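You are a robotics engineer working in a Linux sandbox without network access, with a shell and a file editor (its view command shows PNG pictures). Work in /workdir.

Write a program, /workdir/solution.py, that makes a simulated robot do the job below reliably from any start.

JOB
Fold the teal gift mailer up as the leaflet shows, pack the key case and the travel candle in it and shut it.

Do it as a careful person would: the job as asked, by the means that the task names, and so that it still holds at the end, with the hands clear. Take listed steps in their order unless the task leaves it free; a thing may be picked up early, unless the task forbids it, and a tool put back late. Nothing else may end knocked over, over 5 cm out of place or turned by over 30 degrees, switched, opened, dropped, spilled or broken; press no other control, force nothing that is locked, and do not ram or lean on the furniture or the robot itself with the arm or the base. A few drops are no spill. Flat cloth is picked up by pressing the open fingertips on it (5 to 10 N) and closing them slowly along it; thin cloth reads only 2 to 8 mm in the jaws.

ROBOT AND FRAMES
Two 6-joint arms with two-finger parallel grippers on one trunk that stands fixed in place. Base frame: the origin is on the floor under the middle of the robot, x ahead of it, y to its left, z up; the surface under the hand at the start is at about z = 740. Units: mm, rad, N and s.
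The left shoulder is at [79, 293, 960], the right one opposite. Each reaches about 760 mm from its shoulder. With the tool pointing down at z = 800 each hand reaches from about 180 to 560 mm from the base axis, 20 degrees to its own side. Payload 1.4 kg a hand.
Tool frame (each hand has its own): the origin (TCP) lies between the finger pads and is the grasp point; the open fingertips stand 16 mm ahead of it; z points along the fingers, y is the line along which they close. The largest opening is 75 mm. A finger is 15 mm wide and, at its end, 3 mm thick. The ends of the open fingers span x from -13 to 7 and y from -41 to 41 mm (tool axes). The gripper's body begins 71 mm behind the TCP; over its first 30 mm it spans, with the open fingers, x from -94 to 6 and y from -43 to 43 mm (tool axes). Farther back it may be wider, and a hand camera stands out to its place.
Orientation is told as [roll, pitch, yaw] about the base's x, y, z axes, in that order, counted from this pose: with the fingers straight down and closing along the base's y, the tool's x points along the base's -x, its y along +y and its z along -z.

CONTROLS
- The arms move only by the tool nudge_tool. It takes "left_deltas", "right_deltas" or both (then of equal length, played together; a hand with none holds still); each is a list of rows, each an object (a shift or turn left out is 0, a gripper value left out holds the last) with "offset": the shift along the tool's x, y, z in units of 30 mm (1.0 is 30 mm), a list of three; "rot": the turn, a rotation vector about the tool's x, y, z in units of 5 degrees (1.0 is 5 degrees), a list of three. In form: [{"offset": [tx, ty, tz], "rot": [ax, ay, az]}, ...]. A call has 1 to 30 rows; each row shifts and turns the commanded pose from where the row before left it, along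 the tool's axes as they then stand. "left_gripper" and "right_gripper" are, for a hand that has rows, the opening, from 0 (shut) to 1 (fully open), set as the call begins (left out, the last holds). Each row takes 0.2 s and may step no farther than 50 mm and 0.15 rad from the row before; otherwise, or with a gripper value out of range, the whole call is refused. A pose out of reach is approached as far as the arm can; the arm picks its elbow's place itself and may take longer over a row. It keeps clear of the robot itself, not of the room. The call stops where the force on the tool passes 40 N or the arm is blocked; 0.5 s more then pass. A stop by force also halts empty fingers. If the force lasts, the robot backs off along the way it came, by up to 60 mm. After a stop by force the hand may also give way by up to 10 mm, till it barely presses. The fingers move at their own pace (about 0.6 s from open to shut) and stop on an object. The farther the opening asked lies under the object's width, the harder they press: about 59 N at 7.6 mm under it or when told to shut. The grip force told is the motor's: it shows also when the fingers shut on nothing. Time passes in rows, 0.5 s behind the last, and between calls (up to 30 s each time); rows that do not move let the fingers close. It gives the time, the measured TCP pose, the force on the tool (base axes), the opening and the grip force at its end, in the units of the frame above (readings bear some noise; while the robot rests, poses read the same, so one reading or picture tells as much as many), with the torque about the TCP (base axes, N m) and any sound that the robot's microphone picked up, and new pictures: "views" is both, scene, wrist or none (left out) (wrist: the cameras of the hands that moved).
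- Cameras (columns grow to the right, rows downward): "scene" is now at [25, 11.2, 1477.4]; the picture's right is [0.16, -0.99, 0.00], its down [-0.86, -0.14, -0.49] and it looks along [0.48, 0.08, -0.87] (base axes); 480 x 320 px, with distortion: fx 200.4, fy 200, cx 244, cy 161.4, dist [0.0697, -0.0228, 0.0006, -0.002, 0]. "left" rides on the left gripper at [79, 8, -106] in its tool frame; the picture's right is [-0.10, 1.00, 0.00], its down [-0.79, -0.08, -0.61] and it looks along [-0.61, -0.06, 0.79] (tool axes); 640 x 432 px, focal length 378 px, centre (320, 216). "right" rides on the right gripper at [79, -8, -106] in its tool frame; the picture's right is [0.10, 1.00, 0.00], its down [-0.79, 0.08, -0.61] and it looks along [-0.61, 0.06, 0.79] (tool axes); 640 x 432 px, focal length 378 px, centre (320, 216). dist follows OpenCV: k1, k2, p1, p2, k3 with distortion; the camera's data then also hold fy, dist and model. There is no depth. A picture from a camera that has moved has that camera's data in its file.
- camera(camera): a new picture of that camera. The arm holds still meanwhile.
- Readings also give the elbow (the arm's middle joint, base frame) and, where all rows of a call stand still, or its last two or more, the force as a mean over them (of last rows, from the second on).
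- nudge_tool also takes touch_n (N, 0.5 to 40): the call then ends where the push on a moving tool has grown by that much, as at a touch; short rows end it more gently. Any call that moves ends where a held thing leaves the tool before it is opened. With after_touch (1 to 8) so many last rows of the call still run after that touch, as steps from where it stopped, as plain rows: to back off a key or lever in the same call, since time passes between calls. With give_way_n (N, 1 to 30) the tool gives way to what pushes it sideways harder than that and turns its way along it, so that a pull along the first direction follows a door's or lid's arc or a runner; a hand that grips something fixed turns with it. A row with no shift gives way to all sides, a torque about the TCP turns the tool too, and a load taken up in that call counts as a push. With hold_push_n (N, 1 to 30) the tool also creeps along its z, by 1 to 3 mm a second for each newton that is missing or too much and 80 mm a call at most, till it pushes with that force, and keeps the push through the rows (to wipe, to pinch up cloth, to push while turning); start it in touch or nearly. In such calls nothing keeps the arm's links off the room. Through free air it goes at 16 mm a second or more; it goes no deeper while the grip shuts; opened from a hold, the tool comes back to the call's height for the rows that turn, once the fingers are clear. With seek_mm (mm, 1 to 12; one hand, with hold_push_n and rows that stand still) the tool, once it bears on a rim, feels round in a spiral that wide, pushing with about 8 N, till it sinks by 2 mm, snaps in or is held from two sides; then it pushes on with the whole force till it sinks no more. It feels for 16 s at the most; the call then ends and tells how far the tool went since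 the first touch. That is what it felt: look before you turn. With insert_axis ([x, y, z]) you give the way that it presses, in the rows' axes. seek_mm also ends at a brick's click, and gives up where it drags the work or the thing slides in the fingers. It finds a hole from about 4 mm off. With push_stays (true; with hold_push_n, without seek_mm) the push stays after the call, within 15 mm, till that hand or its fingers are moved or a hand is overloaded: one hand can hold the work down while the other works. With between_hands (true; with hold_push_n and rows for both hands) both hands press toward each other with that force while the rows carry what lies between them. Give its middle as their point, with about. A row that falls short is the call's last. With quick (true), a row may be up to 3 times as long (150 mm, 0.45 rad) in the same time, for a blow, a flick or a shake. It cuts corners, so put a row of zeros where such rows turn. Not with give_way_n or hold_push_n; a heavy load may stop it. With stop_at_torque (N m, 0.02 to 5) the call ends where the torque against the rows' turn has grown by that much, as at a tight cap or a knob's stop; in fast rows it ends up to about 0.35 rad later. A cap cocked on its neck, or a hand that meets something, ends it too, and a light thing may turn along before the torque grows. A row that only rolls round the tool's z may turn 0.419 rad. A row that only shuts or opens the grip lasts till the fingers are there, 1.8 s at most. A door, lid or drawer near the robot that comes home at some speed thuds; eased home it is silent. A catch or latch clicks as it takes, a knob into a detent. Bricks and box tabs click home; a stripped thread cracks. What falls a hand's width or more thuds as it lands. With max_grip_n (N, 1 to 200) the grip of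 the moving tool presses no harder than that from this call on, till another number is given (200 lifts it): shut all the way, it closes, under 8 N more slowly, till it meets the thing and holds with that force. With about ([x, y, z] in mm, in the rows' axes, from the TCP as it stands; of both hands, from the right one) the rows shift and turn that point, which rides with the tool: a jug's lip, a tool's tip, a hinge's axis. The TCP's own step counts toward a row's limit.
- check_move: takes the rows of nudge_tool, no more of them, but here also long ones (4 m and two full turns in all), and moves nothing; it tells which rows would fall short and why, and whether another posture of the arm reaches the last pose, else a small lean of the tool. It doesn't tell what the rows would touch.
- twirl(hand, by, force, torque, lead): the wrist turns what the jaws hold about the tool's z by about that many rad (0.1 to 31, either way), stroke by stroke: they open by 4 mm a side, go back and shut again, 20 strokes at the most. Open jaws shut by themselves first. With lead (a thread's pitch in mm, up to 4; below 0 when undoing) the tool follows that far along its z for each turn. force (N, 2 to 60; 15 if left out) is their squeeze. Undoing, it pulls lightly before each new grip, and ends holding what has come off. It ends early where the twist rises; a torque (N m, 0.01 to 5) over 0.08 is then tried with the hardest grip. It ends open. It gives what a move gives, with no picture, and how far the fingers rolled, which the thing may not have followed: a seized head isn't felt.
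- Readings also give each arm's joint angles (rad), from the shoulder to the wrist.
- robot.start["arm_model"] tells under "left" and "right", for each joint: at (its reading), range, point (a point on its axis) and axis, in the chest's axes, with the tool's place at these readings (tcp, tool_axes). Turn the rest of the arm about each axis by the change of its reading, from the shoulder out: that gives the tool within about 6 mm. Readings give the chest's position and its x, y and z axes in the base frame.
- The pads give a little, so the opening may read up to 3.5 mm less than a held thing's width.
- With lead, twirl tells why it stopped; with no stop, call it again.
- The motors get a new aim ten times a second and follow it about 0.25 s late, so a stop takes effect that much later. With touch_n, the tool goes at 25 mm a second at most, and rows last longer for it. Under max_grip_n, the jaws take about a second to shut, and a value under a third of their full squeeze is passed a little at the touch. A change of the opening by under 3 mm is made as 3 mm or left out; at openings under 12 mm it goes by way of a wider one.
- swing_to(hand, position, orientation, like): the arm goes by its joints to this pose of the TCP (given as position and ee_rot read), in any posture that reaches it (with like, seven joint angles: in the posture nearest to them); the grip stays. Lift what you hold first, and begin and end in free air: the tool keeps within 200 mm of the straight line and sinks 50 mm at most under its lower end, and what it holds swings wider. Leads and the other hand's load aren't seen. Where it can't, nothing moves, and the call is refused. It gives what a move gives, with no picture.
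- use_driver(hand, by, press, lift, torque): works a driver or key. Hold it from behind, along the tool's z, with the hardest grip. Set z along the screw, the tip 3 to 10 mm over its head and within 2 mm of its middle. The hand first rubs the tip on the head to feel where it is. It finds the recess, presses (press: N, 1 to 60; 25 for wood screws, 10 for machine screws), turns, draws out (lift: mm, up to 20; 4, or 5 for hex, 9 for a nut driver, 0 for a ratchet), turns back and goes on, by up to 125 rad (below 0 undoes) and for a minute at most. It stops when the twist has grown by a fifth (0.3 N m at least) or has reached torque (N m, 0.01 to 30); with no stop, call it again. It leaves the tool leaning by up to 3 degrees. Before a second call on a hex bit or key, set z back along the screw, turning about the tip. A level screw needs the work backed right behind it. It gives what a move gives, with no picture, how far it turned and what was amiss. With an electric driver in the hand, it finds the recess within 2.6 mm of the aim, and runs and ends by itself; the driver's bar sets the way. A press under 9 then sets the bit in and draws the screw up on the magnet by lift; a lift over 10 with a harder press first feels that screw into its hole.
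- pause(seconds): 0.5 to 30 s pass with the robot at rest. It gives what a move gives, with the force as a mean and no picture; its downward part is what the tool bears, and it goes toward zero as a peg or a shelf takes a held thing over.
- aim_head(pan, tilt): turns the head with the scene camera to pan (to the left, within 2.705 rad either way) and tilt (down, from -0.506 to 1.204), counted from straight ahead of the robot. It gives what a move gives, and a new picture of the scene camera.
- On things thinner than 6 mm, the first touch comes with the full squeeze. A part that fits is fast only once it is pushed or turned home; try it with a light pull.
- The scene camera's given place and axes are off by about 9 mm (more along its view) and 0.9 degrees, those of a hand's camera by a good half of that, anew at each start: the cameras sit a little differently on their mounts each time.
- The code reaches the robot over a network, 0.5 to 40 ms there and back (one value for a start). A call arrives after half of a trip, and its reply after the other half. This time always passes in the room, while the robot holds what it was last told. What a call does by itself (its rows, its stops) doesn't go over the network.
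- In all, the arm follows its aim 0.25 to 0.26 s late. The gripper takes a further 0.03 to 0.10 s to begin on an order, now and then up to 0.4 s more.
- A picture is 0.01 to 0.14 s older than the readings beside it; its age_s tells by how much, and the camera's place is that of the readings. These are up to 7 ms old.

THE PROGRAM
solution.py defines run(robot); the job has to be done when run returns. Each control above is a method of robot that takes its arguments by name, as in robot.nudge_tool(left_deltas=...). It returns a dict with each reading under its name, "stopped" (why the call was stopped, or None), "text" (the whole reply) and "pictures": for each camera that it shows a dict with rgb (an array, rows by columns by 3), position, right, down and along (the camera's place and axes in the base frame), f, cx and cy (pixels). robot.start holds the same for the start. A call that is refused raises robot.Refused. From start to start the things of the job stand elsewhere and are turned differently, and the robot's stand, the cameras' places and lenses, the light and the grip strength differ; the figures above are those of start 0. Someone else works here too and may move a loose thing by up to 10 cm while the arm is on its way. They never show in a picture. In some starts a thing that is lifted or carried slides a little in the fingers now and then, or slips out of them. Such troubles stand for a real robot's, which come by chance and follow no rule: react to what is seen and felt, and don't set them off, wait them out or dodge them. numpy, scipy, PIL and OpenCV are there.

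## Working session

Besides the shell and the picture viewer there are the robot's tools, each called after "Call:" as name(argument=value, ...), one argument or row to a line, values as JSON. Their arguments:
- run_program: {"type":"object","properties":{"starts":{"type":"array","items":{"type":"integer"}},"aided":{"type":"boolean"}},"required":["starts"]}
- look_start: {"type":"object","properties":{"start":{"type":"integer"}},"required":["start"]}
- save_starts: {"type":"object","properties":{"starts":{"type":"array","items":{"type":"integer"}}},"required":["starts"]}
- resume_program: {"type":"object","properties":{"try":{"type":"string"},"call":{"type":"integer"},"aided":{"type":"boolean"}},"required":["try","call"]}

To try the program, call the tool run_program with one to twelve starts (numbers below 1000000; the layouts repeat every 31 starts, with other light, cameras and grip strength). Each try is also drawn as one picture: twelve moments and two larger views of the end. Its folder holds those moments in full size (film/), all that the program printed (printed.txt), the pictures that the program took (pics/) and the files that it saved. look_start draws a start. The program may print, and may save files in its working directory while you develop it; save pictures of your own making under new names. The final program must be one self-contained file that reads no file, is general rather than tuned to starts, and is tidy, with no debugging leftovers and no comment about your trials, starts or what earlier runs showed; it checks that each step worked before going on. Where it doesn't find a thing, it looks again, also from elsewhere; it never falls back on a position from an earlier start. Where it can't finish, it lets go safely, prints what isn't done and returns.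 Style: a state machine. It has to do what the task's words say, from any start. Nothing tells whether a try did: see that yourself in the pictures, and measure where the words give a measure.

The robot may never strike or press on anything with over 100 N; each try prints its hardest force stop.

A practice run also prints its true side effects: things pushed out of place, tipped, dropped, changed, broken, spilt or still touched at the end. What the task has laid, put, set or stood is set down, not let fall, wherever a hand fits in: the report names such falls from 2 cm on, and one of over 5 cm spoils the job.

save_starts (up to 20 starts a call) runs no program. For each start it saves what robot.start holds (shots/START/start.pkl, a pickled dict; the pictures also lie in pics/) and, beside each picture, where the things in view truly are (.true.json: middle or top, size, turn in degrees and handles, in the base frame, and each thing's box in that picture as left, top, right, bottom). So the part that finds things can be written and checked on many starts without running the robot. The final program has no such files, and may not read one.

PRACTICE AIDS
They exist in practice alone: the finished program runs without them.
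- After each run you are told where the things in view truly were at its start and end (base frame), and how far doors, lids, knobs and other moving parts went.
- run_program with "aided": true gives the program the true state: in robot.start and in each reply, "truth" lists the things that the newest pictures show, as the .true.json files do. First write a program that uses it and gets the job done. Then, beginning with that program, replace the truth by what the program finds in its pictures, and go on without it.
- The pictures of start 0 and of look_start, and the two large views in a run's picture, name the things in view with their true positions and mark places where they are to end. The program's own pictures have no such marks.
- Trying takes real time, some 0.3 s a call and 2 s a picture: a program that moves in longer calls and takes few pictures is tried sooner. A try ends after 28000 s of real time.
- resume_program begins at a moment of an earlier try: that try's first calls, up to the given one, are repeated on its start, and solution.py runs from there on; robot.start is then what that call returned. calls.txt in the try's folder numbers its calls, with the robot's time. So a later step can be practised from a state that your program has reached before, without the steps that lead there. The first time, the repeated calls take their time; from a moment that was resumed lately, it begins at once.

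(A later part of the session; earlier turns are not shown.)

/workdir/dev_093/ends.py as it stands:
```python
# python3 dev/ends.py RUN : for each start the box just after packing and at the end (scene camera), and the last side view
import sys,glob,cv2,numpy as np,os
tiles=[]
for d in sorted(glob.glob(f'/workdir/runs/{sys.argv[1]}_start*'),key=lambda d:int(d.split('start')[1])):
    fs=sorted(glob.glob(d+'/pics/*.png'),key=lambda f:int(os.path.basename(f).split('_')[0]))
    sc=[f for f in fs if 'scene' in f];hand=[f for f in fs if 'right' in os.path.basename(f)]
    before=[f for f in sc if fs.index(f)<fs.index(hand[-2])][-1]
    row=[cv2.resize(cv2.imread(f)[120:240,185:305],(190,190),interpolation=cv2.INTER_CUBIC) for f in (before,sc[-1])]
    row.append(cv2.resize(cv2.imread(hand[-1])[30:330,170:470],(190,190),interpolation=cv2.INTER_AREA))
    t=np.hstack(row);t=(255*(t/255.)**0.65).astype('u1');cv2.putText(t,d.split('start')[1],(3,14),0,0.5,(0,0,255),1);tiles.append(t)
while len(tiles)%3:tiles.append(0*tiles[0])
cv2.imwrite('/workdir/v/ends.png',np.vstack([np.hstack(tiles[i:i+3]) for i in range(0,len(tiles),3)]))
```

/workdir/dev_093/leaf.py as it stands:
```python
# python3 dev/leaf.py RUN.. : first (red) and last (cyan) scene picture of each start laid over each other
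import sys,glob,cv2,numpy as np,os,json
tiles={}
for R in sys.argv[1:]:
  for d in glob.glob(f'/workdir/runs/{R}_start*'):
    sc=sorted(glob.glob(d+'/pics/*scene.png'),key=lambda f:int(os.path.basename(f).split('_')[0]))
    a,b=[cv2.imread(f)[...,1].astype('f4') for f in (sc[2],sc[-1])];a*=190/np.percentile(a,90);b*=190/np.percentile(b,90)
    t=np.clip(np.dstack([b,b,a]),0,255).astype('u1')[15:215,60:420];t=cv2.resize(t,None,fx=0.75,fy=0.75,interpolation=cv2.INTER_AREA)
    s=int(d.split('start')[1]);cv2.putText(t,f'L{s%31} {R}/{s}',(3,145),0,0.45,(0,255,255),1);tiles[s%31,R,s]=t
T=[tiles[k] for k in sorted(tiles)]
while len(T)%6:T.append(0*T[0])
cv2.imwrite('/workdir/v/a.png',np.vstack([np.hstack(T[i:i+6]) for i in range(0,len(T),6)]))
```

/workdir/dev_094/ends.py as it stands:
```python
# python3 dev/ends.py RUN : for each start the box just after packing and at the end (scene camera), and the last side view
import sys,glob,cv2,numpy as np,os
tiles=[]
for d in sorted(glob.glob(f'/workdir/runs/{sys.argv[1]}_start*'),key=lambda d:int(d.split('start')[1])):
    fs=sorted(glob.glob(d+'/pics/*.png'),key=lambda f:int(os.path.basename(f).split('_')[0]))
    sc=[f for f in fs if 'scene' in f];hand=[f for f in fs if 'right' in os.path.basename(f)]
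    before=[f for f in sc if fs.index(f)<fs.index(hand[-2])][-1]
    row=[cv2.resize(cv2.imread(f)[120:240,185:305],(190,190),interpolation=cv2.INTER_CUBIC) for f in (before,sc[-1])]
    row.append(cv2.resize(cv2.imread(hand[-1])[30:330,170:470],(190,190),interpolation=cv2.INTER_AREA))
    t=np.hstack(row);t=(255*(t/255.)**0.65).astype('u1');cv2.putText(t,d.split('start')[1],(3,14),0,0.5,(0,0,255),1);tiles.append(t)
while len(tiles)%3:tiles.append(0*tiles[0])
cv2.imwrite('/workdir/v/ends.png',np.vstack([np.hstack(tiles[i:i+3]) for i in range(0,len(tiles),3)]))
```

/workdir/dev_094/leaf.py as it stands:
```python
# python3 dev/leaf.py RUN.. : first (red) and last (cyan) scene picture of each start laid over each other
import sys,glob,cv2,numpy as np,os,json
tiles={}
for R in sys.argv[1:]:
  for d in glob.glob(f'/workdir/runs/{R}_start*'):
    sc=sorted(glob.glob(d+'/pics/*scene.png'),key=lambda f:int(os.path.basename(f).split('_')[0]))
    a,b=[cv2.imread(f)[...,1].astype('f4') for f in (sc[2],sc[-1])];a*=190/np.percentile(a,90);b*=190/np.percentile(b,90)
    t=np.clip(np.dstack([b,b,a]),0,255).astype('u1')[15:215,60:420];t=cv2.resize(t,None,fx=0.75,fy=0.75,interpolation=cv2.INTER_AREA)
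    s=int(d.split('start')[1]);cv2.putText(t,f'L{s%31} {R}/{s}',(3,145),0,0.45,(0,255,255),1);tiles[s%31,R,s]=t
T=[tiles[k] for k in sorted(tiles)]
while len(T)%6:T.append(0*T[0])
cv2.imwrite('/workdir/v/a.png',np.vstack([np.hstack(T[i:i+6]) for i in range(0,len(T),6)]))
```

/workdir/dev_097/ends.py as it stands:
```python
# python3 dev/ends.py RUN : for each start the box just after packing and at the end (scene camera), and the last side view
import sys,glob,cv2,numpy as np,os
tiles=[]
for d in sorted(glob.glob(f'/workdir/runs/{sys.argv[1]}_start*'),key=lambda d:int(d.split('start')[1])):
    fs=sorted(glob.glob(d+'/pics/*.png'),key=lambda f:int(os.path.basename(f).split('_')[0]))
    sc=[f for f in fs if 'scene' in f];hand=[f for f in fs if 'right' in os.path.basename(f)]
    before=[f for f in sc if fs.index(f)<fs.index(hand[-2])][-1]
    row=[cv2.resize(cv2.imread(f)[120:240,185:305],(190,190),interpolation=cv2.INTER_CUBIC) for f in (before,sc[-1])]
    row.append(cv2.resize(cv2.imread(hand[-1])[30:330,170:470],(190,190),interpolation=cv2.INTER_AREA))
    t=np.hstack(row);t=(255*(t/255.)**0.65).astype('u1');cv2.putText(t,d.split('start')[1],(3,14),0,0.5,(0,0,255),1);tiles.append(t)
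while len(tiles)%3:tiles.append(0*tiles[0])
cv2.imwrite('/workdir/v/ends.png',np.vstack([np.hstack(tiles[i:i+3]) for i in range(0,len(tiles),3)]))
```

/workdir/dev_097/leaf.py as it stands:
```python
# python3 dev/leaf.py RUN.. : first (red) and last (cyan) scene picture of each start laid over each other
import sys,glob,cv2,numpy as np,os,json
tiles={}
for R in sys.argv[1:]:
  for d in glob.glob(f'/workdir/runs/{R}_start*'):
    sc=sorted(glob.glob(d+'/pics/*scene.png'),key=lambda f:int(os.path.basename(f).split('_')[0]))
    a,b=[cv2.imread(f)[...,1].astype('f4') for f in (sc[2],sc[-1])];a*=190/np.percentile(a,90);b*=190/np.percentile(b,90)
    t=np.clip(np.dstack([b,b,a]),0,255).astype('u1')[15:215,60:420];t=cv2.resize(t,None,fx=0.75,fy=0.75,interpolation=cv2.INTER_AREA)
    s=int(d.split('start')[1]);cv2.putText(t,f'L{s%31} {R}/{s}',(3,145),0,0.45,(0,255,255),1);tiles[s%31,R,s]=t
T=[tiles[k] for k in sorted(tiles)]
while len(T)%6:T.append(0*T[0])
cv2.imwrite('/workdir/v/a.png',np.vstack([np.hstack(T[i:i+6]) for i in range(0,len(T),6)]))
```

View /workdir/v/ends.png

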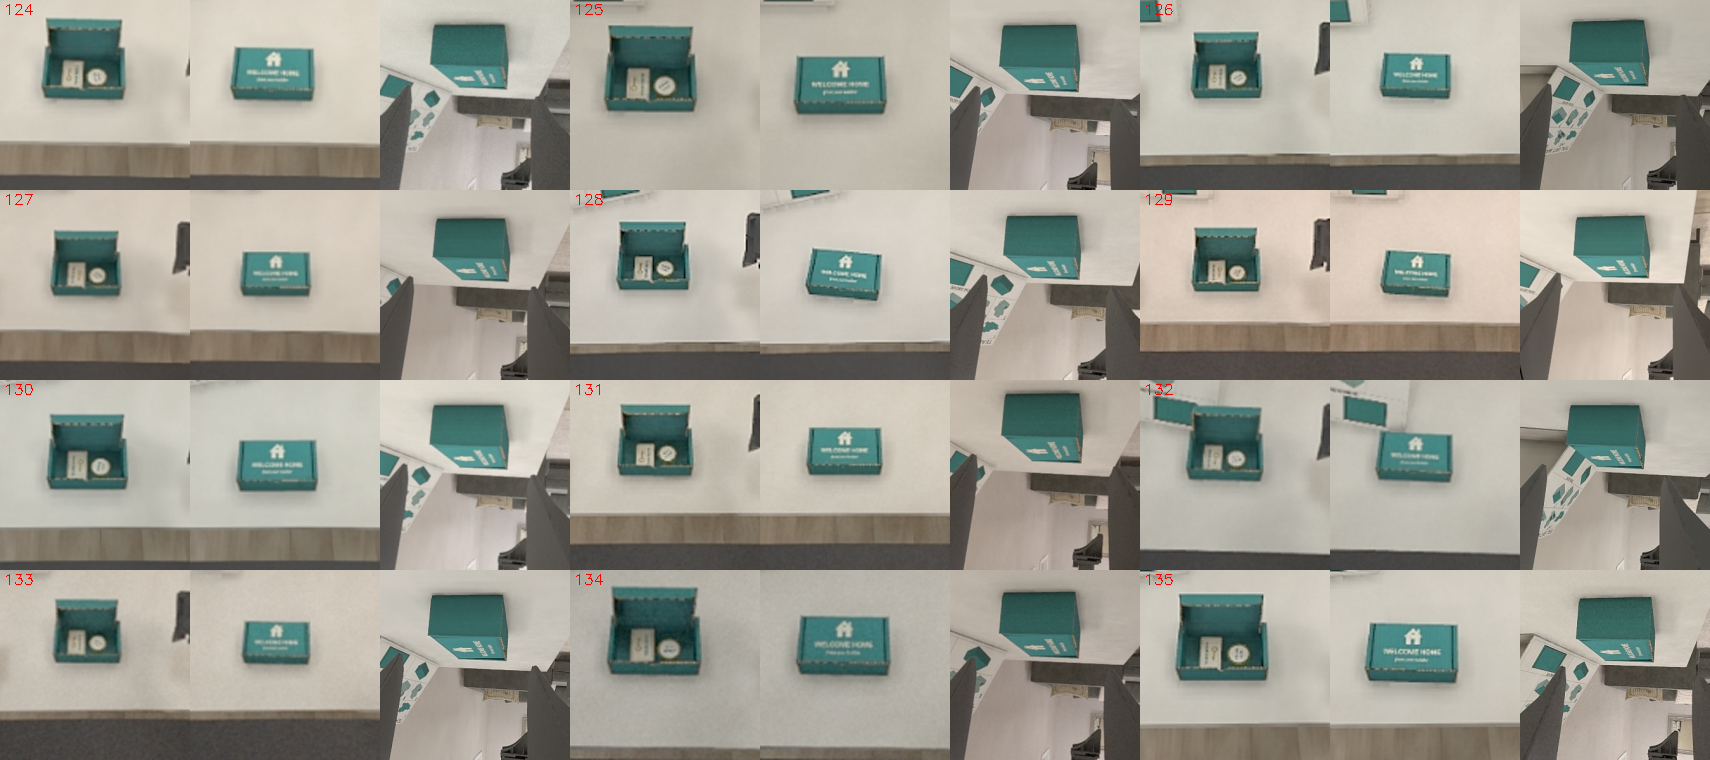

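View /workdir/v/a.png

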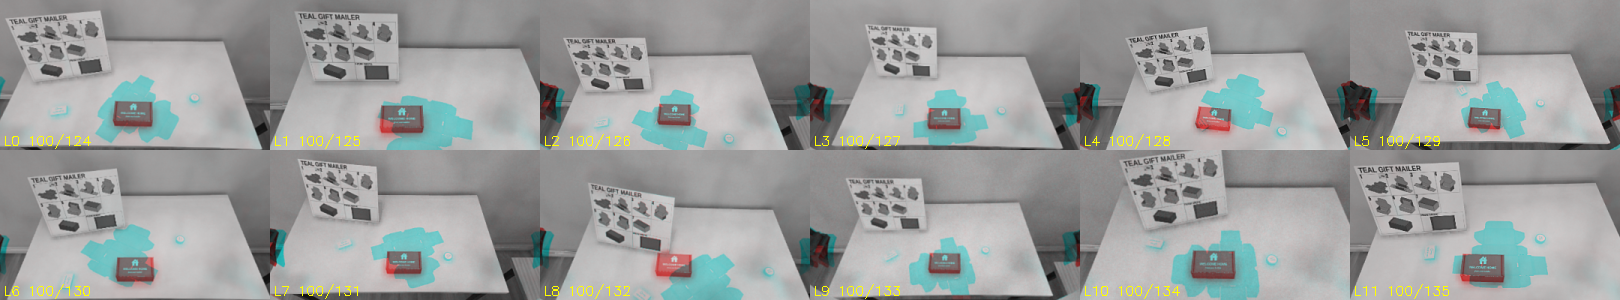

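Call:
run_program(
  starts=[136,137,138,139,140,141,142,5039,70212,314159,628318,999983],
)

```text
start 136: the program ran to its end; ended at 736 s after 409 calls; force stops 0; side effects: none; picture: runs/101_start136/film.png
truly, at the start (base frame, mm): teal gift mailer middle [438.0, -76.0, 741.0], turned 140.0 degrees; key case middle [527.0, 141.0, 748.0], turned -52.0 degrees; teal gift mailer inside top [435.0, -79.0, 743.0], turned 140.0 degrees; travel candle middle [552.0, -301.0, 749.0], turned 105.0 degrees; teal gift mailer tuck flap middle [285.0, -256.0, 741.0], turned to -0.0 degrees (shut 90.0, open 0.0); teal gift mailer left lid wing middle [409.0, -262.0, 741.0], turned to 0.0 degrees (shut 90.0, open 0.0); teal gift mailer lid middle [334.0, -198.0, 741.0], turned to -0.0 degrees (shut 90.0, open 0.0); teal gift mailer left back ear middle [468.0, -206.0, 741.0], turned to 0.0 degrees (shut 90.0, open 0.0)
truly, at the end (base frame, mm): key case middle [409.0, 52.0, 751.0], turned 0.0 degrees; teal gift mailer left wall top middle [410.0, 109.0, 800.0], turned to 93.3 degrees (shut 90.0, open 0.0)
truly, parts that move: teal gift mailer tuck flap turns from 90 (shut) to 0 (open) degrees: -0 at the start, -0 to 122.2 on the way, 88.2 at the end; teal gift mailer left lid wing turns from 90 (shut) to 0 (open) degrees: 0 at the start, -0.4 to 172 on the way, 96.4 at the end; teal gift mailer lid turns from 90 (shut) to 0 (open) degrees: -0 at the start, -7.8 to 91.4 on the way, 91.4 at the end; teal gift mailer left back ear turns from 90 (shut) to 0 (open) degrees: 0 at the start, -1.2 to 137.5 on the way, 89.5 at the end; teal gift mailer right lid wing turns from 90 (shut) to 0 (open) degrees: 0 at the start, -0.7 to 172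 on the way, 96.5 at the end; teal gift mailer back wall turns from 90 (shut) to 0 (open) degrees: -0 at the start, -0 to 137.7 on the way, 91.2 at the end; teal gift mailer left outer wall turns from 90 (shut) to 0 (open) degrees: -0 at the start, -0 to 90.5 on the way, 89.5 at the end; teal gift mailer left wall top turns from 90 (shut) to 0 (open) degrees: -0 at the start, -0 to 93.5 on the way, 93.3 at the end
packing the candle and the key case: the travel candle is no longer there
The mailer is folded, packed and shut.

start 137: the program ran to its end; ended at 700 s after 378 calls; force stops 0; side effects: none; picture: runs/101_start137/film.png
truly, at the start (base frame, mm): teal gift mailer middle [466.0, -43.0, 741.0], turned -128.0 degrees; key case middle [292.0, 281.0, 748.0], turned 63.0 degrees; teal gift mailer inside top [469.0, -46.0, 743.0], turned -128.0 degrees; travel candle middle [449.0, -296.0, 749.0], turned -145.0 degrees; teal gift mailer front wall middle [402.0, 6.0, 741.0], turned to 0.0 degrees (shut 90.0, open 0.0); teal gift mailer left front ear middle [468.0, 91.0, 741.0], turned to -0.0 degrees (shut 90.0, open 0.0); teal gift mailer right front ear middle [337.0, -80.0, 741.0], turned to -0.0 degrees (shut 90.0, open 0.0); teal gift mailer left outer wall middle [538.0, 50.0, 741.0], turned to -0.0 degrees (shut 90.0, open 0.0); teal gift mailer left wall top middle [558.0, 77.0, 741.0], turned to -0.0 degrees (shut 90.0, open 0.0); teal gift mailer left inner wall middle [577.0, 102.0, 741.0], turned to -0.0 degrees (shut 90.0, open 0.0); teal gift mailer right outer wall middle [394.0, -137.0, 741.0], turned to -0.0 degrees (shut 90.0, open 0.0); teal gift mailer right wall top middle [374.0, -163.0, 741.0], turned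 to -0.0 degrees (shut 90.0, open 0.0); teal gift mailer back wall middle [530.0, -93.0, 741.0], turned to -0.0 degrees (shut 90.0, open 0.0); teal gift mailer left back ear middle [594.0, -6.0, 741.0], turned to 0.0 degrees (shut 90.0, open 0.0); teal gift mailer right inner wall middle [354.0, -188.0, 741.0], turned to -0.0 degrees (shut 90.0, open 0.0); teal gift mailer right back ear middle [463.0, -177.0, 741.0], turned to 0.0 degrees (shut 90.0, open 0.0)
truly, at the end (base frame, mm): key case middle [413.0, 40.0, 751.0], turned -3.0 degrees
truly, parts that move: teal gift mailer front wall turns from 90 (shut) to 0 (open) degrees: 0 at the start, 0 to 140.4 on the way, 89.2 at the end; teal gift mailer left front ear turns from 90 (shut) to 0 (open) degrees: -0 at the start, -11.7 to 148.7 on the way, 89.4 at the end; teal gift mailer right front ear turns from 90 (shut) to 0 (open) degrees: -0 at the start, -11.7 to 151.8 on the way, 89.4 at the end; teal gift mailer left outer wall turns from 90 (shut) to 0 (open) degrees: -0 at the start, -0 to 90.5 on the way, 89.5 at the end; teal gift mailer left wall top turns from 90 (shut) to 0 (open) degrees: -0 at the start, -0 to 98.3 on the way, 92.9 at the end; teal gift mailer left inner wall turns from 90 (shut) to 0 (open) degrees: -0 at the start, -0 to 108.8 on the way, 86.4 at the end; teal gift mailer right outer wall turns from 90 (shut) to 0 (open) degrees: -0 at the start, -0 to 90.4 on the way, 89.5 at the end; teal gift mailer right wall top turns from 90 (shut) to 0 (open) degrees: -0 at the start, -0 to 99.1 on the way, 93.8 at the end
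moving the items out of the way: the travel candle is no longer there
The mailer is folded, packed and shut.

start 138: the program ran to its end; ended at 716 s after 388 calls; force stops 0; side effects: none; picture: runs/101_start138/film.png
truly, at the start (base frame, mm): teal gift mailer middle [461.0, 108.0, 741.0], turned -147.0 degrees; key case middle [483.0, 328.0, 748.0], turned 23.0 degrees; teal gift mailer inside top [463.0, 105.0, 743.0], turned -147.0 degrees; travel candle middle [394.0, -219.0, 749.0], turned -4.0 degrees; teal gift mailer front wall middle [417.0, 175.0, 741.0], turned to 0.0 degrees (shut 90.0, open 0.0); teal gift mailer left front ear middle [507.0, 233.0, 741.0], turned to -0.0 degrees (shut 90.0, open 0.0)
truly, at the end (base frame, mm): key case middle [405.0, 45.0, 751.0], turned -2.0 degrees
truly, parts that move: teal gift mailer front wall turns from 90 (shut) to 0 (open) degrees: 0 at the start, 0 to 140.6 on the way, 89.2 at the end; teal gift mailer left front ear turns from 90 (shut) to 0 (open) degrees: -0 at the start, -12 to 151.4 on the way, 89.4 at the end; teal gift mailer right front ear turns from 90 (shut) to 0 (open) degrees: -0 at the start, -12 to 150 on the way, 89.4 at the end; teal gift mailer left outer wall turns from 90 (shut) to 0 (open) degrees: -0 at the start, -0 to 90.6 on the way, 89.5 at the end; teal gift mailer left wall top turns from 90 (shut) to 0 (open) degrees: -0 at the start, -0.1 to 97.6 on the way, 89.4 at the end; teal gift mailer right lid wing turns from 90 (shut) to 0 (open) degrees: 0 at the start, -0.5 to 169 on the way, 94.3 at the end; teal gift mailer left inner wall turns from 90 (shut) to 0 (open) degrees: -0 at the start, -0 to 111.6 on the way, 89.9 at the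 end; teal gift mailer right outer wall turns from 90 (shut) to 0 (open) degrees: -0 at the start, -0.1 to 90.4 on the way, 89.5 at the end
packing the candle and the key case: stopped in row 2 (right hand): the held thing left the tool; the commanded pose is now the measured one
The mailer is folded, packed and shut.

start 139: the program ran to its end; ended at 755 s after 398 calls; force stops 0; side effects: none; picture: runs/101_start139/film.png
truly, at the start (base frame, mm): teal gift mailer middle [504.0, 80.0, 741.0], turned 3.0 degrees; key case middle [366.0, 387.0, 748.0], turned -6.0 degrees; teal gift mailer inside top [504.0, 84.0, 743.0], turned 3.0 degrees; travel candle middle [408.0, -229.0, 749.0], turned -23.0 degrees; teal gift mailer left lid wing middle [399.0, 236.0, 741.0], turned to 0.0 degrees (shut 90.0, open 0.0); teal gift mailer left back ear middle [393.0, 155.0, 741.0], turned to 0.0 degrees (shut 90.0, open 0.0); teal gift mailer lid middle [497.0, 240.0, 741.0], turned to -0.0 degrees (shut 90.0, open 0.0); teal gift mailer tuck flap middle [494.0, 316.0, 741.0], turned to -0.0 degrees (shut 90.0, open 0.0); teal gift mailer back wall middle [501.0, 161.0, 741.0], turned to -0.0 degrees (shut 90.0, open 0.0); teal gift mailer left outer wall middle [386.0, 75.0, 741.0], turned to -0.0 degrees (shut 90.0, open 0.0); teal gift mailer left wall top middle [353.0, 73.0, 741.0], turned to -0.0 degrees (shut 90.0, open 0.0); teal gift mailer left inner wall middle [322.0, 72.0, 741.0], turned to -0.0 degrees (shut 90.0, open 0.0); teal gift mailer left front ear middle [400.0, -4.0, 741.0], turned to -0.0 degrees (shut 90.0, open 0.0); teal gift mailer right lid wing middle [595.0, 245.0, 741.0], turned to 0.0 degrees (shut 90.0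, open 0.0); teal gift mailer right back ear middle [608.0, 164.0, 741.0], turned to 0.0 degrees (shut 90.0, open 0.0); teal gift mailer front wall middle [508.0, -1.0, 741.0], turned to 0.0 degrees (shut 90.0, open 0.0)
truly, at the end (base frame, mm): key case middle [398.0, 53.0, 751.0], turned 1.0 degrees; teal gift mailer left wall top middle [397.0, 109.0, 800.0], turned to 93.7 degrees (shut 90.0, open 0.0)
truly, parts that move: teal gift mailer left lid wing turns from 90 (shut) to 0 (open) degrees: 0 at the start, -0.9 to 171.2 on the way, 95.6 at the end; teal gift mailer left back ear turns from 90 (shut) to 0 (open) degrees: 0 at the start, -1.2 to 141.8 on the way, 89.5 at the end; teal gift mailer lid turns from 90 (shut) to 0 (open) degrees: -0 at the start, -7.2 to 91.4 on the way, 91.4 at the end; teal gift mailer tuck flap turns from 90 (shut) to 0 (open) degrees: -0 at the start, -0 to 127.1 on the way, 88.2 at the end; teal gift mailer back wall turns from 90 (shut) to 0 (open) degrees: -0 at the start, -0 to 137.7 on the way, 91.3 at the end; teal gift mailer left outer wall turns from 90 (shut) to 0 (open) degrees: -0 at the start, -0 to 90.6 on the way, 89.5 at the end; teal gift mailer left wall top turns from 90 (shut) to 0 (open) degrees: -0 at the start, -0.1 to 96.5 on the way, 93.7 at the end; teal gift mailer left inner wall turns from 90 (shut) to 0 (open) degrees: -0 at the start, -0 to 108.4 on the way, 85.6 at the end
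The mailer is folded, packed and shut.

start 140: the program ran to its end; ended at 707 s after 368 calls; force stops 0; side effects: none; picture: runs/101_start140/film.png
truly, at the start (base frame, mm): teal gift mailer middle [434.0, 64.0, 741.0], turned -118.0 degrees; key case middle [450.0, 391.0, 748.0], turned 145.0 degrees; teal gift mailer inside top [438.0, 62.0, 743.0], turned -118.0 degrees; travel candle middle [426.0, -241.0, 749.0], turned -18.0 degrees; teal gift mailer right inner wall middle [349.0, -98.0, 741.0], turned to -0.0 degrees (shut 90.0, open 0.0); teal gift mailer right wall top middle [364.0, -70.0, 741.0], turned to -0.0 degrees (shut 90.0, open 0.0); teal gift mailer left front ear middle [414.0, 196.0, 741.0], turned to -0.0 degrees (shut 90.0, open 0.0); teal gift mailer right back ear middle [455.0, -68.0, 741.0], turned to 0.0 degrees (shut 90.0, open 0.0)
truly, at the end (base frame, mm): teal gift mailer middle [402.0, 21.0, 741.0], turned -90.0 degrees; key case middle [405.0, 51.0, 751.0], turned -180.0 degrees; teal gift mailer left wall top middle [402.0, 106.0, 800.0], turned to 93.2 degrees (shut 90.0, open 0.0)
truly, parts that move: teal gift mailer right inner wall turns from 90 (shut) to 0 (open) degrees: -0 at the start, -0 to 100.8 on the way, 85.3 at the end; teal gift mailer right wall top turns from 90 (shut) to 0 (open) degrees: -0 at the start, -0 to 99.4 on the way, 94 at the end; teal gift mailer left front ear turns from 90 (shut) to 0 (open) degrees: -0 at the start, -12 to 152 on the way, 89.4 at the end; teal gift mailer right back ear turns from 90 (shut) to 0 (open) degrees: 0 at the start, -4.8 to 142.9 on the way, 89.4 at the end; teal gift mailer left inner wall turns from 90 (shut) to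 0 (open) degrees: -0 at the start, -0 to 105.6 on the way, 86.1 at the end; teal gift mailer left wall top turns from 90 (shut) to 0 (open) degrees: -0 at the start, -0.1 to 98.4 on the way, 93.2 at the end; teal gift mailer left outer wall turns from 90 (shut) to 0 (open) degrees: -0 at the start, -0 to 90.4 on the way, 89.5 at the end; teal gift mailer front wall turns from 90 (shut) to 0 (open) degrees: 0 at the start, 0 to 140.6 on the way, 89.2 at the end
The mailer is folded, packed and shut.

start 141: the program ran to its end; ended at 717 s after 380 calls; force stops 0; side effects: none; picture: runs/101_start141/film.png
truly, at the start (base frame, mm): teal gift mailer middle [502.0, 33.0, 741.0], turned 62.0 degrees; key case middle [428.0, 391.0, 748.0], turned -85.0 degrees; teal gift mailer inside top [498.0, 35.0, 743.0], turned 62.0 degrees; travel candle middle [310.0, -185.0, 749.0], turned 157.0 degrees; teal gift mailer left inner wall middle [415.0, -128.0, 741.0], turned to -0.0 degrees (shut 90.0, open 0.0); teal gift mailer left back ear middle [381.0, -24.0, 741.0], turned to 0.0 degrees (shut 90.0, open 0.0); teal gift mailer left wall top middle [430.0, -100.0, 741.0], turned to -0.0 degrees (shut 90.0, open 0.0); teal gift mailer tuck flap middle [294.0, 145.0, 741.0], turned to -0.0 degrees (shut 90.0, open 0.0); teal gift mailer left lid wing middle [314.0, 23.0, 741.0], turned to 0.0 degrees (shut 90.0, open 0.0); teal gift mailer left outer wall middle [446.0, -71.0, 741.0], turned to -0.0 degrees (shut 90.0, open 0.0); teal gift mailer lid middle [361.0, 109.0, 741.0], turned to -0.0 degrees (shut 90.0, open 0.0); teal gift mailer right lid wing middle [407.0, 196.0, 741.0], turned to 0.0 degrees (shut 90.0, open 0.0); teal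 gift mailer left front ear middle [521.0, -100.0, 741.0], turned to -0.0 degrees (shut 90.0, open 0.0); teal gift mailer back wall middle [430.0, 71.0, 741.0], turned to -0.0 degrees (shut 90.0, open 0.0); teal gift mailer right back ear middle [483.0, 165.0, 741.0], turned to 0.0 degrees (shut 90.0, open 0.0); teal gift mailer front wall middle [573.0, -6.0, 741.0], turned to 0.0 degrees (shut 90.0, open 0.0)
truly, at the end (base frame, mm): key case middle [407.0, 48.0, 751.0], turned 179.0 degrees
truly, parts that move: teal gift mailer left inner wall turns from 90 (shut) to 0 (open) degrees: -0 at the start, -0 to 108.6 on the way, 85.9 at the end; teal gift mailer left back ear turns from 90 (shut) to 0 (open) degrees: 0 at the start, -1.1 to 142.5 on the way, 89.5 at the end; teal gift mailer left wall top turns from 90 (shut) to 0 (open) degrees: -0 at the start, -0.1 to 94.1 on the way, 93.4 at the end; teal gift mailer tuck flap turns from 90 (shut) to 0 (open) degrees: -0 at the start, -0 to 125.5 on the way, 88.1 at the end; teal gift mailer left lid wing turns from 90 (shut) to 0 (open) degrees: 0 at the start, -1.1 to 172 on the way, 96.4 at the end; teal gift mailer left outer wall turns from 90 (shut) to 0 (open) degrees: -0 at the start, -0 to 90.4 on the way, 89.5 at the end; teal gift mailer lid turns from 90 (shut) to 0 (open) degrees: -0 at the start, -7.6 to 91.4 on the way, 91.4 at the end; teal gift mailer right lid wing turns from 90 (shut) to 0 (open) degrees: 0 at the start, -0.8 to 172 on the way, 96.3 at the end
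The mailer is folded, packed and shut.

start 142: the program ran to its end; ended at 732 s after 395 calls; force stops 0; side effects: none; picture: runs/101_start142/film.png
truly, at the start (base frame, mm): teal gift mailer middle [317.0, 106.0, 741.0], turned -118.0 degrees; key case middle [341.0, 361.0, 748.0], turned -126.0 degrees; teal gift mailer inside top [320.0, 105.0, 743.0], turned -118.0 degrees; travel candle middle [477.0, -266.0, 749.0], turned 118.0 degrees; teal gift mailer left outer wall middle [372.0, 211.0, 741.0], turned to -0.0 degrees (shut 90.0, open 0.0); teal gift mailer left front ear middle [296.0, 239.0, 741.0], turned to -0.0 degrees (shut 90.0, open 0.0); teal gift mailer left wall top middle [387.0, 240.0, 741.0], turned to -0.0 degrees (shut 90.0, open 0.0); teal gift mailer left inner wall middle [402.0, 268.0, 741.0], turned to -0.0 degrees (shut 90.0, open 0.0); teal gift mailer front wall middle [245.0, 144.0, 741.0], turned to 0.0 degrees (shut 90.0, open 0.0); teal gift mailer left back ear middle [437.0, 165.0, 741.0], turned to 0.0 degrees (shut 90.0, open 0.0); teal gift mailer right inner wall middle [232.0, -55.0, 741.0], turned to -0.0 degrees (shut 90.0, open 0.0); teal gift mailer right wall top middle [247.0, -27.0, 741.0], turned to -0.0 degrees (shut 90.0, open 0.0); teal gift mailer right outer wall middle [262.0, 2.0, 741.0], turned to -0.0 degrees (shut 90.0, open 0.0); teal gift mailer right back ear middle [337.0, -26.0, 741.0], turned to 0.0 degrees (shut 90.0, open 0.0); teal gift mailer back wall middle [389.0, 69.0, 741.0], turned to -0.0 degrees (shut 90.0, open 0.0); teal gift mailer right front ear middle [196.0, 48.0, 741.0], turned to -0.0 degrees (shut 90.0, open 0.0)
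truly, at the end (base frame, mm): key case middle [408.0, 49.0, 751.0], turned -179.0 degrees; teal gift mailer left wall top middle [403.0, 107.0, 800.0], turned to 93.5 degrees (shut 90.0, open 0.0)
truly, parts that move: teal gift mailer left outer wall turns from 90 (shut) to 0 (open) degrees: -0 at the start, -0 to 90.4 on the way, 89.5 at the end; teal gift mailer left front ear turns from 90 (shut) to 0 (open) degrees: -0 at the start, -7.5 to 146.2 on the way, 89.4 at the end; teal gift mailer left wall top turns from 90 (shut) to 0 (open) degrees: -0 at the start, -0.1 to 94.1 on the way, 93.5 at the end; teal gift mailer left inner wall turns from 90 (shut) to 0 (open) degrees: -0 at the start, -0 to 107.7 on the way, 85.8 at the end; teal gift mailer front wall turns from 90 (shut) to 0 (open) degrees: 0 at the start, 0 to 138.4 on the way, 89.2 at the end; teal gift mailer left back ear turns from 90 (shut) to 0 (open) degrees: 0 at the start, -1.1 to 137.4 on the way, 89.5 at the end; teal gift mailer right inner wall turns from 90 (shut) to 0 (open) degrees: -0 at the start, -0 to 108.1 on the way, 85.8 at the end; teal gift mailer right wall top turns from 90 (shut) to 0 (open) degrees: -0 at the start, -0 to 99.3 on the way, 93.5 at the end
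packing the candle and the key case: stopped in row 6 (right hand): the held thing left the tool; the commanded pose is now the measured one
The mailer is folded, packed and shut.

start 5039: the program ran to its end; ended at 725 s after 374 calls; force stops 0; side effects: none; picture: runs/101_start5039/film.png
truly, at the start (base frame, mm): teal gift mailer middle [502.0, 33.0, 741.0], turned 62.0 degrees; key case middle [428.0, 391.0, 748.0], turned -85.0 degrees; teal gift mailer inside top [498.0, 35.0, 743.0], turned 62.0 degrees; travel candle middle [310.0, -185.0, 749.0], turned 157.0 degrees; teal gift mailer left lid wing middle [314.0, 23.0, 741.0], turned to 0.0 degrees (shut 90.0, open 0.0); teal gift mailer left back ear middle [381.0, -24.0, 741.0], turned to 0.0 degrees (shut 90.0, open 0.0); teal gift mailer left inner wall middle [415.0, -128.0, 741.0], turned to -0.0 degrees (shut 90.0, open 0.0); teal gift mailer left wall top middle [430.0, -100.0, 741.0], turned to -0.0 degrees (shut 90.0, open 0.0); teal gift mailer left outer wall middle [446.0, -71.0, 741.0], turned to -0.0 degrees (shut 90.0, open 0.0); teal gift mailer lid middle [361.0, 109.0, 741.0], turned to -0.0 degrees (shut 90.0, open 0.0); teal gift mailer back wall middle [430.0, 71.0, 741.0], turned to -0.0 degrees (shut 90.0, open 0.0); teal gift mailer tuck flap middle [294.0, 145.0, 741.0], turned to -0.0 degrees (shut 90.0, open 0.0); teal gift mailer left front ear middle [521.0, -100.0, 741.0], turned to -0.0 degrees (shut 90.0, open 0.0); teal gift mailer right lid wing middle [407.0, 196.0, 741.0], turned to 0.0 degrees (shut 90.0, open 0.0); teal gift mailer front wall middle [573.0, -6.0, 741.0], turned to 0.0 degrees (shut 90.0, open 0.0); teal gift mailer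 right back ear middle [483.0, 165.0, 741.0], turned to 0.0 degrees (shut 90.0, open 0.0)
truly, at the end (base frame, mm): key case middle [406.0, 47.0, 751.0], turned 180.0 degrees
truly, parts that move: teal gift mailer left lid wing turns from 90 (shut) to 0 (open) degrees: 0 at the start, -0.6 to 164.3 on the way, 91.7 at the end; teal gift mailer left back ear turns from 90 (shut) to 0 (open) degrees: 0 at the start, -1.2 to 142.1 on the way, 89.5 at the end; teal gift mailer left inner wall turns from 90 (shut) to 0 (open) degrees: -0 at the start, -0 to 105.5 on the way, 85.6 at the end; teal gift mailer left wall top turns from 90 (shut) to 0 (open) degrees: -0 at the start, -0 to 93.7 on the way, 93.7 at the end; teal gift mailer left outer wall turns from 90 (shut) to 0 (open) degrees: -0 at the start, -0 to 90.5 on the way, 89.5 at the end; teal gift mailer lid turns from 90 (shut) to 0 (open) degrees: -0 at the start, -7.4 to 91.4 on the way, 91.4 at the end; teal gift mailer back wall turns from 90 (shut) to 0 (open) degrees: -0 at the start, -0 to 137.8 on the way, 91.2 at the end; teal gift mailer tuck flap turns from 90 (shut) to 0 (open) degrees: -0 at the start, -0 to 129.4 on the way, 88.2 at the end
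The mailer is folded, packed and shut.

start 70212: the program ran to its end; ended at 742 s after 396 calls; force stops 0; side effects: none; picture: runs/101_start70212/film.png
truly, at the start (base frame, mm): teal gift mailer middle [408.0, -56.0, 741.0], turned -57.0 degrees; key case middle [485.0, 287.0, 748.0], turned -150.0 degrees; teal gift mailer inside top [412.0, -54.0, 743.0], turned -57.0 degrees; travel candle middle [629.0, -212.0, 749.0], turned 74.0 degrees; teal gift mailer left inner wall middle [309.0, 97.0, 741.0], turned to -0.0 degrees (shut 90.0, open 0.0); teal gift mailer left wall top middle [326.0, 71.0, 741.0], turned to -0.0 degrees (shut 90.0, open 0.0); teal gift mailer left outer wall middle [344.0, 43.0, 741.0], turned to -0.0 degrees (shut 90.0, open 0.0); teal gift mailer left back ear middle [416.0, 78.0, 741.0], turned to 0.0 degrees (shut 90.0, open 0.0); teal gift mailer left front ear middle [283.0, -9.0, 741.0], turned to -0.0 degrees (shut 90.0, open 0.0); teal gift mailer left lid wing middle [489.0, 114.0, 741.0], turned to 0.0 degrees (shut 90.0, open 0.0); teal gift mailer back wall middle [476.0, -12.0, 741.0], turned to -0.0 degrees (shut 90.0, open 0.0); teal gift mailer front wall middle [341.0, -100.0, 741.0], turned to 0.0 degrees (shut 90.0, open 0.0); teal gift mailer lid middle [543.0, 32.0, 741.0], turned to -0.0 degrees (shut 90.0, open 0.0); teal gift mailer tuck flap middle [606.0, 73.0, 741.0], turned to -0.0 degrees (shut 90.0, open 0.0); teal gift mailer right back ear middle [534.0, -103.0, 741.0], turned to 0.0 degrees (shut 90.0, open 0.0); teal gift mailer right outer wall middle [473.0, -155.0, 741.0], turned to -0.0 degrees (shut 90.0, open 0.0)
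truly, at the end (base frame, mm): key case middle [394.0, 51.0, 751.0], turned -179.0 degrees
truly, parts that move: teal gift mailer left inner wall turns from 90 (shut) to 0 (open) degrees: -0 at the start, -0 to 107.9 on the way, 85.9 at the end; teal gift mailer left wall top turns from 90 (shut) to 0 (open) degrees: -0 at the start, -0.1 to 98.6 on the way, 93.4 at the end; teal gift mailer left outer wall turns from 90 (shut) to 0 (open) degrees: -0 at the start, -0 to 90.4 on the way, 89.5 at the end; teal gift mailer left back ear turns from 90 (shut) to 0 (open) degrees: 0 at the start, -1.1 to 141.1 on the way, 89.4 at the end; teal gift mailer left front ear turns from 90 (shut) to 0 (open) degrees: -0 at the start, -13 to 148.4 on the way, 89.4 at the end; teal gift mailer left lid wing turns from 90 (shut) to 0 (open) degrees: 0 at the start, -1 to 169.4 on the way, 94.7 at the end; teal gift mailer back wall turns from 90 (shut) to 0 (open) degrees: -0 at the start, -0 to 137.6 on the way, 91.3 at the end; teal gift mailer front wall turns from 90 (shut) to 0 (open) degrees: 0 at the start, 0 to 141.1 on the way, 89.2 at the end
moving the items out of the way: the fingers have come down on the travel candle
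The mailer is folded, packed and shut.

start 314159: the program ran to its end; ended at 728 s after 393 calls; force stops 0; side effects: none; picture: runs/101_start314159/film.png
truly, at the start (base frame, mm): teal gift mailer middle [488.0, -92.0, 741.0], turned 20.0 degrees; key case middle [609.0, 182.0, 748.0], turned -150.0 degrees; teal gift mailer inside top [486.0, -88.0, 743.0], turned 20.0 degrees; travel candle middle [504.0, -325.0, 749.0], turned 161.0 degrees; teal gift mailer tuck flap middle [408.0, 130.0, 741.0], turned to -0.0 degrees (shut 90.0, open 0.0); teal gift mailer left front ear middle [413.0, -203.0, 741.0], turned to -0.0 degrees (shut 90.0, open 0.0)
truly, at the end (base frame, mm): key case middle [391.0, 52.0, 751.0], turned 179.0 degrees; teal gift mailer left wall top middle [389.0, 108.0, 800.0], turned to 93.5 degrees (shut 90.0, open 0.0)
truly, parts that move: teal gift mailer tuck flap turns from 90 (shut) to 0 (open) degrees: -0 at the start, -0 to 133.9 on the way, 88.2 at the end; teal gift mailer left front ear turns from 90 (shut) to 0 (open) degrees: -0 at the start, -13.3 to 151.6 on the way, 89.4 at the end; teal gift mailer left inner wall turns from 90 (shut) to 0 (open) degrees: -0 at the start, -0 to 106.9 on the way, 85.8 at the end; teal gift mailer left wall top turns from 90 (shut) to 0 (open) degrees: -0 at the start, -0 to 98 on the way, 93.5 at the end; teal gift mailer left outer wall turns from 90 (shut) to 0 (open) degrees: -0 at the start, -0 to 90.5 on the way, 89.5 at the end; teal gift mailer front wall turns from 90 (shut) to 0 (open) degrees: 0 at the start, 0 to 141.2 on the way, 89.1 at the end; teal gift mailer left back ear turns from 90 (shut) to 0 (open) degrees: 0 at the start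, -1.1 to 140.8 on the way, 89.5 at the end; teal gift mailer lid turns from 90 (shut) to 0 (open) degrees: -0 at the start, -6.8 to 91.4 on the way, 91.3 at the end
moving the items out of the way: the key case is no longer there
The mailer is folded, packed and shut.

start 628318: the program ran to its end; ended at 748 s after 401 calls; force stops 0; side effects: none; picture: runs/101_start628318/film.png
truly, at the start (base frame, mm): teal gift mailer middle [403.0, -59.0, 741.0], turned 1.0 degrees; key case middle [526.0, 300.0, 748.0], turned 78.0 degrees; teal gift mailer inside top [403.0, -55.0, 743.0], turned 1.0 degrees; travel candle middle [443.0, -235.0, 749.0], turned 97.0 degrees; teal gift mailer left lid wing middle [301.0, 100.0, 741.0], turned to 0.0 degrees (shut 90.0, open 0.0); teal gift mailer lid middle [400.0, 102.0, 741.0], turned to -0.0 degrees (shut 90.0, open 0.0); teal gift mailer tuck flap middle [398.0, 177.0, 741.0], turned to -0.0 degrees (shut 90.0, open 0.0); teal gift mailer left back ear middle [294.0, 19.0, 741.0], turned to 0.0 degrees (shut 90.0, open 0.0); teal gift mailer back wall middle [401.0, 22.0, 741.0], turned to -0.0 degrees (shut 90.0, open 0.0); teal gift mailer right lid wing middle [498.0, 104.0, 741.0], turned to 0.0 degrees (shut 90.0, open 0.0); teal gift mailer left outer wall middle [285.0, -61.0, 741.0], turned to -0.0 degrees (shut 90.0, open 0.0); teal gift mailer left wall top middle [252.0, -62.0, 741.0], turned to -0.0 degrees (shut 90.0, open 0.0); teal gift mailer left inner wall middle [220.0, -62.0, 741.0], turned to -0.0 degrees (shut 90.0, open 0.0); teal gift mailer right back ear middle [509.0, 23.0, 741.0], turned to 0.0 degrees (shut 90.0, open 0.0); teal gift mailer left front ear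 middle [297.0, -140.0, 741.0], turned to -0.0 degrees (shut 90.0, open 0.0); teal gift mailer right outer wall middle [521.0, -57.0, 741.0], turned to -0.0 degrees (shut 90.0, open 0.0)
truly, at the end (base frame, mm): key case middle [410.0, 48.0, 751.0], turned 2.0 degrees; teal gift mailer left wall top middle [405.0, 105.0, 800.0], turned to 93.5 degrees (shut 90.0, open 0.0)
truly, parts that move: teal gift mailer left lid wing turns from 90 (shut) to 0 (open) degrees: 0 at the start, -0.3 to 172 on the way, 96.5 at the end; teal gift mailer lid turns from 90 (shut) to 0 (open) degrees: -0 at the start, -7.1 to 91.4 on the way, 91.4 at the end; teal gift mailer tuck flap turns from 90 (shut) to 0 (open) degrees: -0 at the start, -0 to 128.6 on the way, 88.2 at the end; teal gift mailer left back ear turns from 90 (shut) to 0 (open) degrees: 0 at the start, -1.1 to 144.7 on the way, 89.5 at the end; teal gift mailer back wall turns from 90 (shut) to 0 (open) degrees: -0 at the start, -0 to 138 on the way, 91.3 at the end; teal gift mailer right lid wing turns from 90 (shut) to 0 (open) degrees: 0 at the start, -0.4 to 172 on the way, 96.5 at the end; teal gift mailer left outer wall turns from 90 (shut) to 0 (open) degrees: -0 at the start, -0 to 90.5 on the way, 89.5 at the end; teal gift mailer left wall top turns from 90 (shut) to 0 (open) degrees: -0 at the start, -0.1 to 95.1 on the way, 93.5 at the end
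packing the candle and the key case: the travel candle is no longer there
The mailer is folded, packed and shut.

start 999983: the program ran to its end; ended at 705 s after 373 calls; force stops 0; side effects: none; picture: runs/101_start999983/film.png
truly, at the start (base frame, mm): teal gift mailer middle [434.0, 64.0, 741.0], turned -118.0 degrees; key case middle [450.0, 391.0, 748.0], turned 145.0 degrees; teal gift mailer inside top [438.0, 62.0, 743.0], turned -118.0 degrees; travel candle middle [426.0, -241.0, 749.0], turned -18.0 degrees; teal gift mailer right inner wall middle [349.0, -98.0, 741.0], turned to -0.0 degrees (shut 90.0, open 0.0); teal gift mailer right wall top middle [364.0, -70.0, 741.0], turned to -0.0 degrees (shut 90.0, open 0.0); teal gift mailer right outer wall middle [379.0, -41.0, 741.0], turned to -0.0 degrees (shut 90.0, open 0.0); teal gift mailer right front ear middle [314.0, 6.0, 741.0], turned to -0.0 degrees (shut 90.0, open 0.0); teal gift mailer right back ear middle [455.0, -68.0, 741.0], turned to 0.0 degrees (shut 90.0, open 0.0); teal gift mailer front wall middle [363.0, 101.0, 741.0], turned to 0.0 degrees (shut 90.0, open 0.0); teal gift mailer right lid wing middle [531.0, -98.0, 741.0], turned to 0.0 degrees (shut 90.0, open 0.0); teal gift mailer back wall middle [506.0, 26.0, 741.0], turned to -0.0 degrees (shut 90.0, open 0.0); teal gift mailer lid middle [576.0, -11.0, 741.0], turned to -0.0 degrees (shut 90.0, open 0.0); teal gift mailer left front ear middle [414.0, 196.0, 741.0], turned to -0.0 degrees (shut 90.0, open 0.0); teal gift mailer left outer wall middle [489.0, 168.0, 741.0], turned to -0.0 degrees (shut 90.0, open 0.0); teal gift mailer left back ear middle [555.0, 122.0, 741.0], turned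 to 0.0 degrees (shut 90.0, open 0.0)
truly, at the end (base frame, mm): key case middle [408.0, 56.0, 751.0], turned 180.0 degrees; teal gift mailer left wall top middle [406.0, 112.0, 800.0], turned to 93.5 degrees (shut 90.0, open 0.0)
truly, parts that move: teal gift mailer right inner wall turns from 90 (shut) to 0 (open) degrees: -0 at the start, -0 to 109.5 on the way, 85.4 at the end; teal gift mailer right wall top turns from 90 (shut) to 0 (open) degrees: -0 at the start, -0.1 to 99.2 on the way, 93.9 at the end; teal gift mailer right outer wall turns from 90 (shut) to 0 (open) degrees: -0 at the start, -0 to 90.4 on the way, 89.5 at the end; teal gift mailer right front ear turns from 90 (shut) to 0 (open) degrees: -0 at the start, -12.9 to 149.2 on the way, 89.4 at the end; teal gift mailer right back ear turns from 90 (shut) to 0 (open) degrees: 0 at the start, -4.5 to 141.9 on the way, 89.4 at the end; teal gift mailer front wall turns from 90 (shut) to 0 (open) degrees: 0 at the start, 0 to 141 on the way, 89.2 at the end; teal gift mailer right lid wing turns from 90 (shut) to 0 (open) degrees: 0 at the start, -0.4 to 172 on the way, 96.5 at the end; teal gift mailer back wall turns from 90 (shut) to 0 (open) degrees: -0 at the start, -0 to 137.8 on the way, 91.3 at the end
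The mailer is folded, packed and shut.
```

```bash
cd /workdir; python3 dev/ends.py 101; python3 dev/leaf.py 101; md5sum solution.py solution_099.py; for d in runs/099_* runs/100_* runs/101_*; do grep -v "^The mailer is folded" $d/printed.txt | sed "s#^#${d##*start}: #" | cut -c1-150; done
```

```text
56fe1a1741034f6e819108ffaa8fe88a  solution.py
56fe1a1741034f6e819108ffaa8fe88a  solution_099.py
112: moving the items out of the way: left hand out of reach, approached as far as the arm can: row 4 (row 4: the arm would meet the robot's body; sho
112: rolling in the left wall: the side wall's tab is not in its slot
112: packing the candle and the key case: the fingers have come down on the travel candle
117: packing the candle and the key case: the travel candle is no longer there
119: moving the items out of the way: the travel candle is no longer there
121: laying the blank straight: stopped in row 21 (left hand): the force on the tool passed its limit at 40 N (the readings are from after the stop); 
128: packing the candle and the key case: the travel candle is no longer there
128: packing the candle and the key case: stopped in row 6 (right hand): the held thing left the tool; the commanded pose is now the measured one
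136: packing the candle and the key case: the travel candle is no longer there
137: moving the items out of the way: the travel candle is no longer there
138: packing the candle and the key case: stopped in row 2 (right hand): the held thing left the tool; the commanded pose is now the measured one
142: packing the candle and the key case: stopped in row 6 (right hand): the held thing left the tool; the commanded pose is now the measured one
314159: moving the items out of the way: the key case is no longer there
628318: packing the candle and the key case: the travel candle is no longer there
70212: moving the items out of the way: the fingers have come down on the travel candle
```

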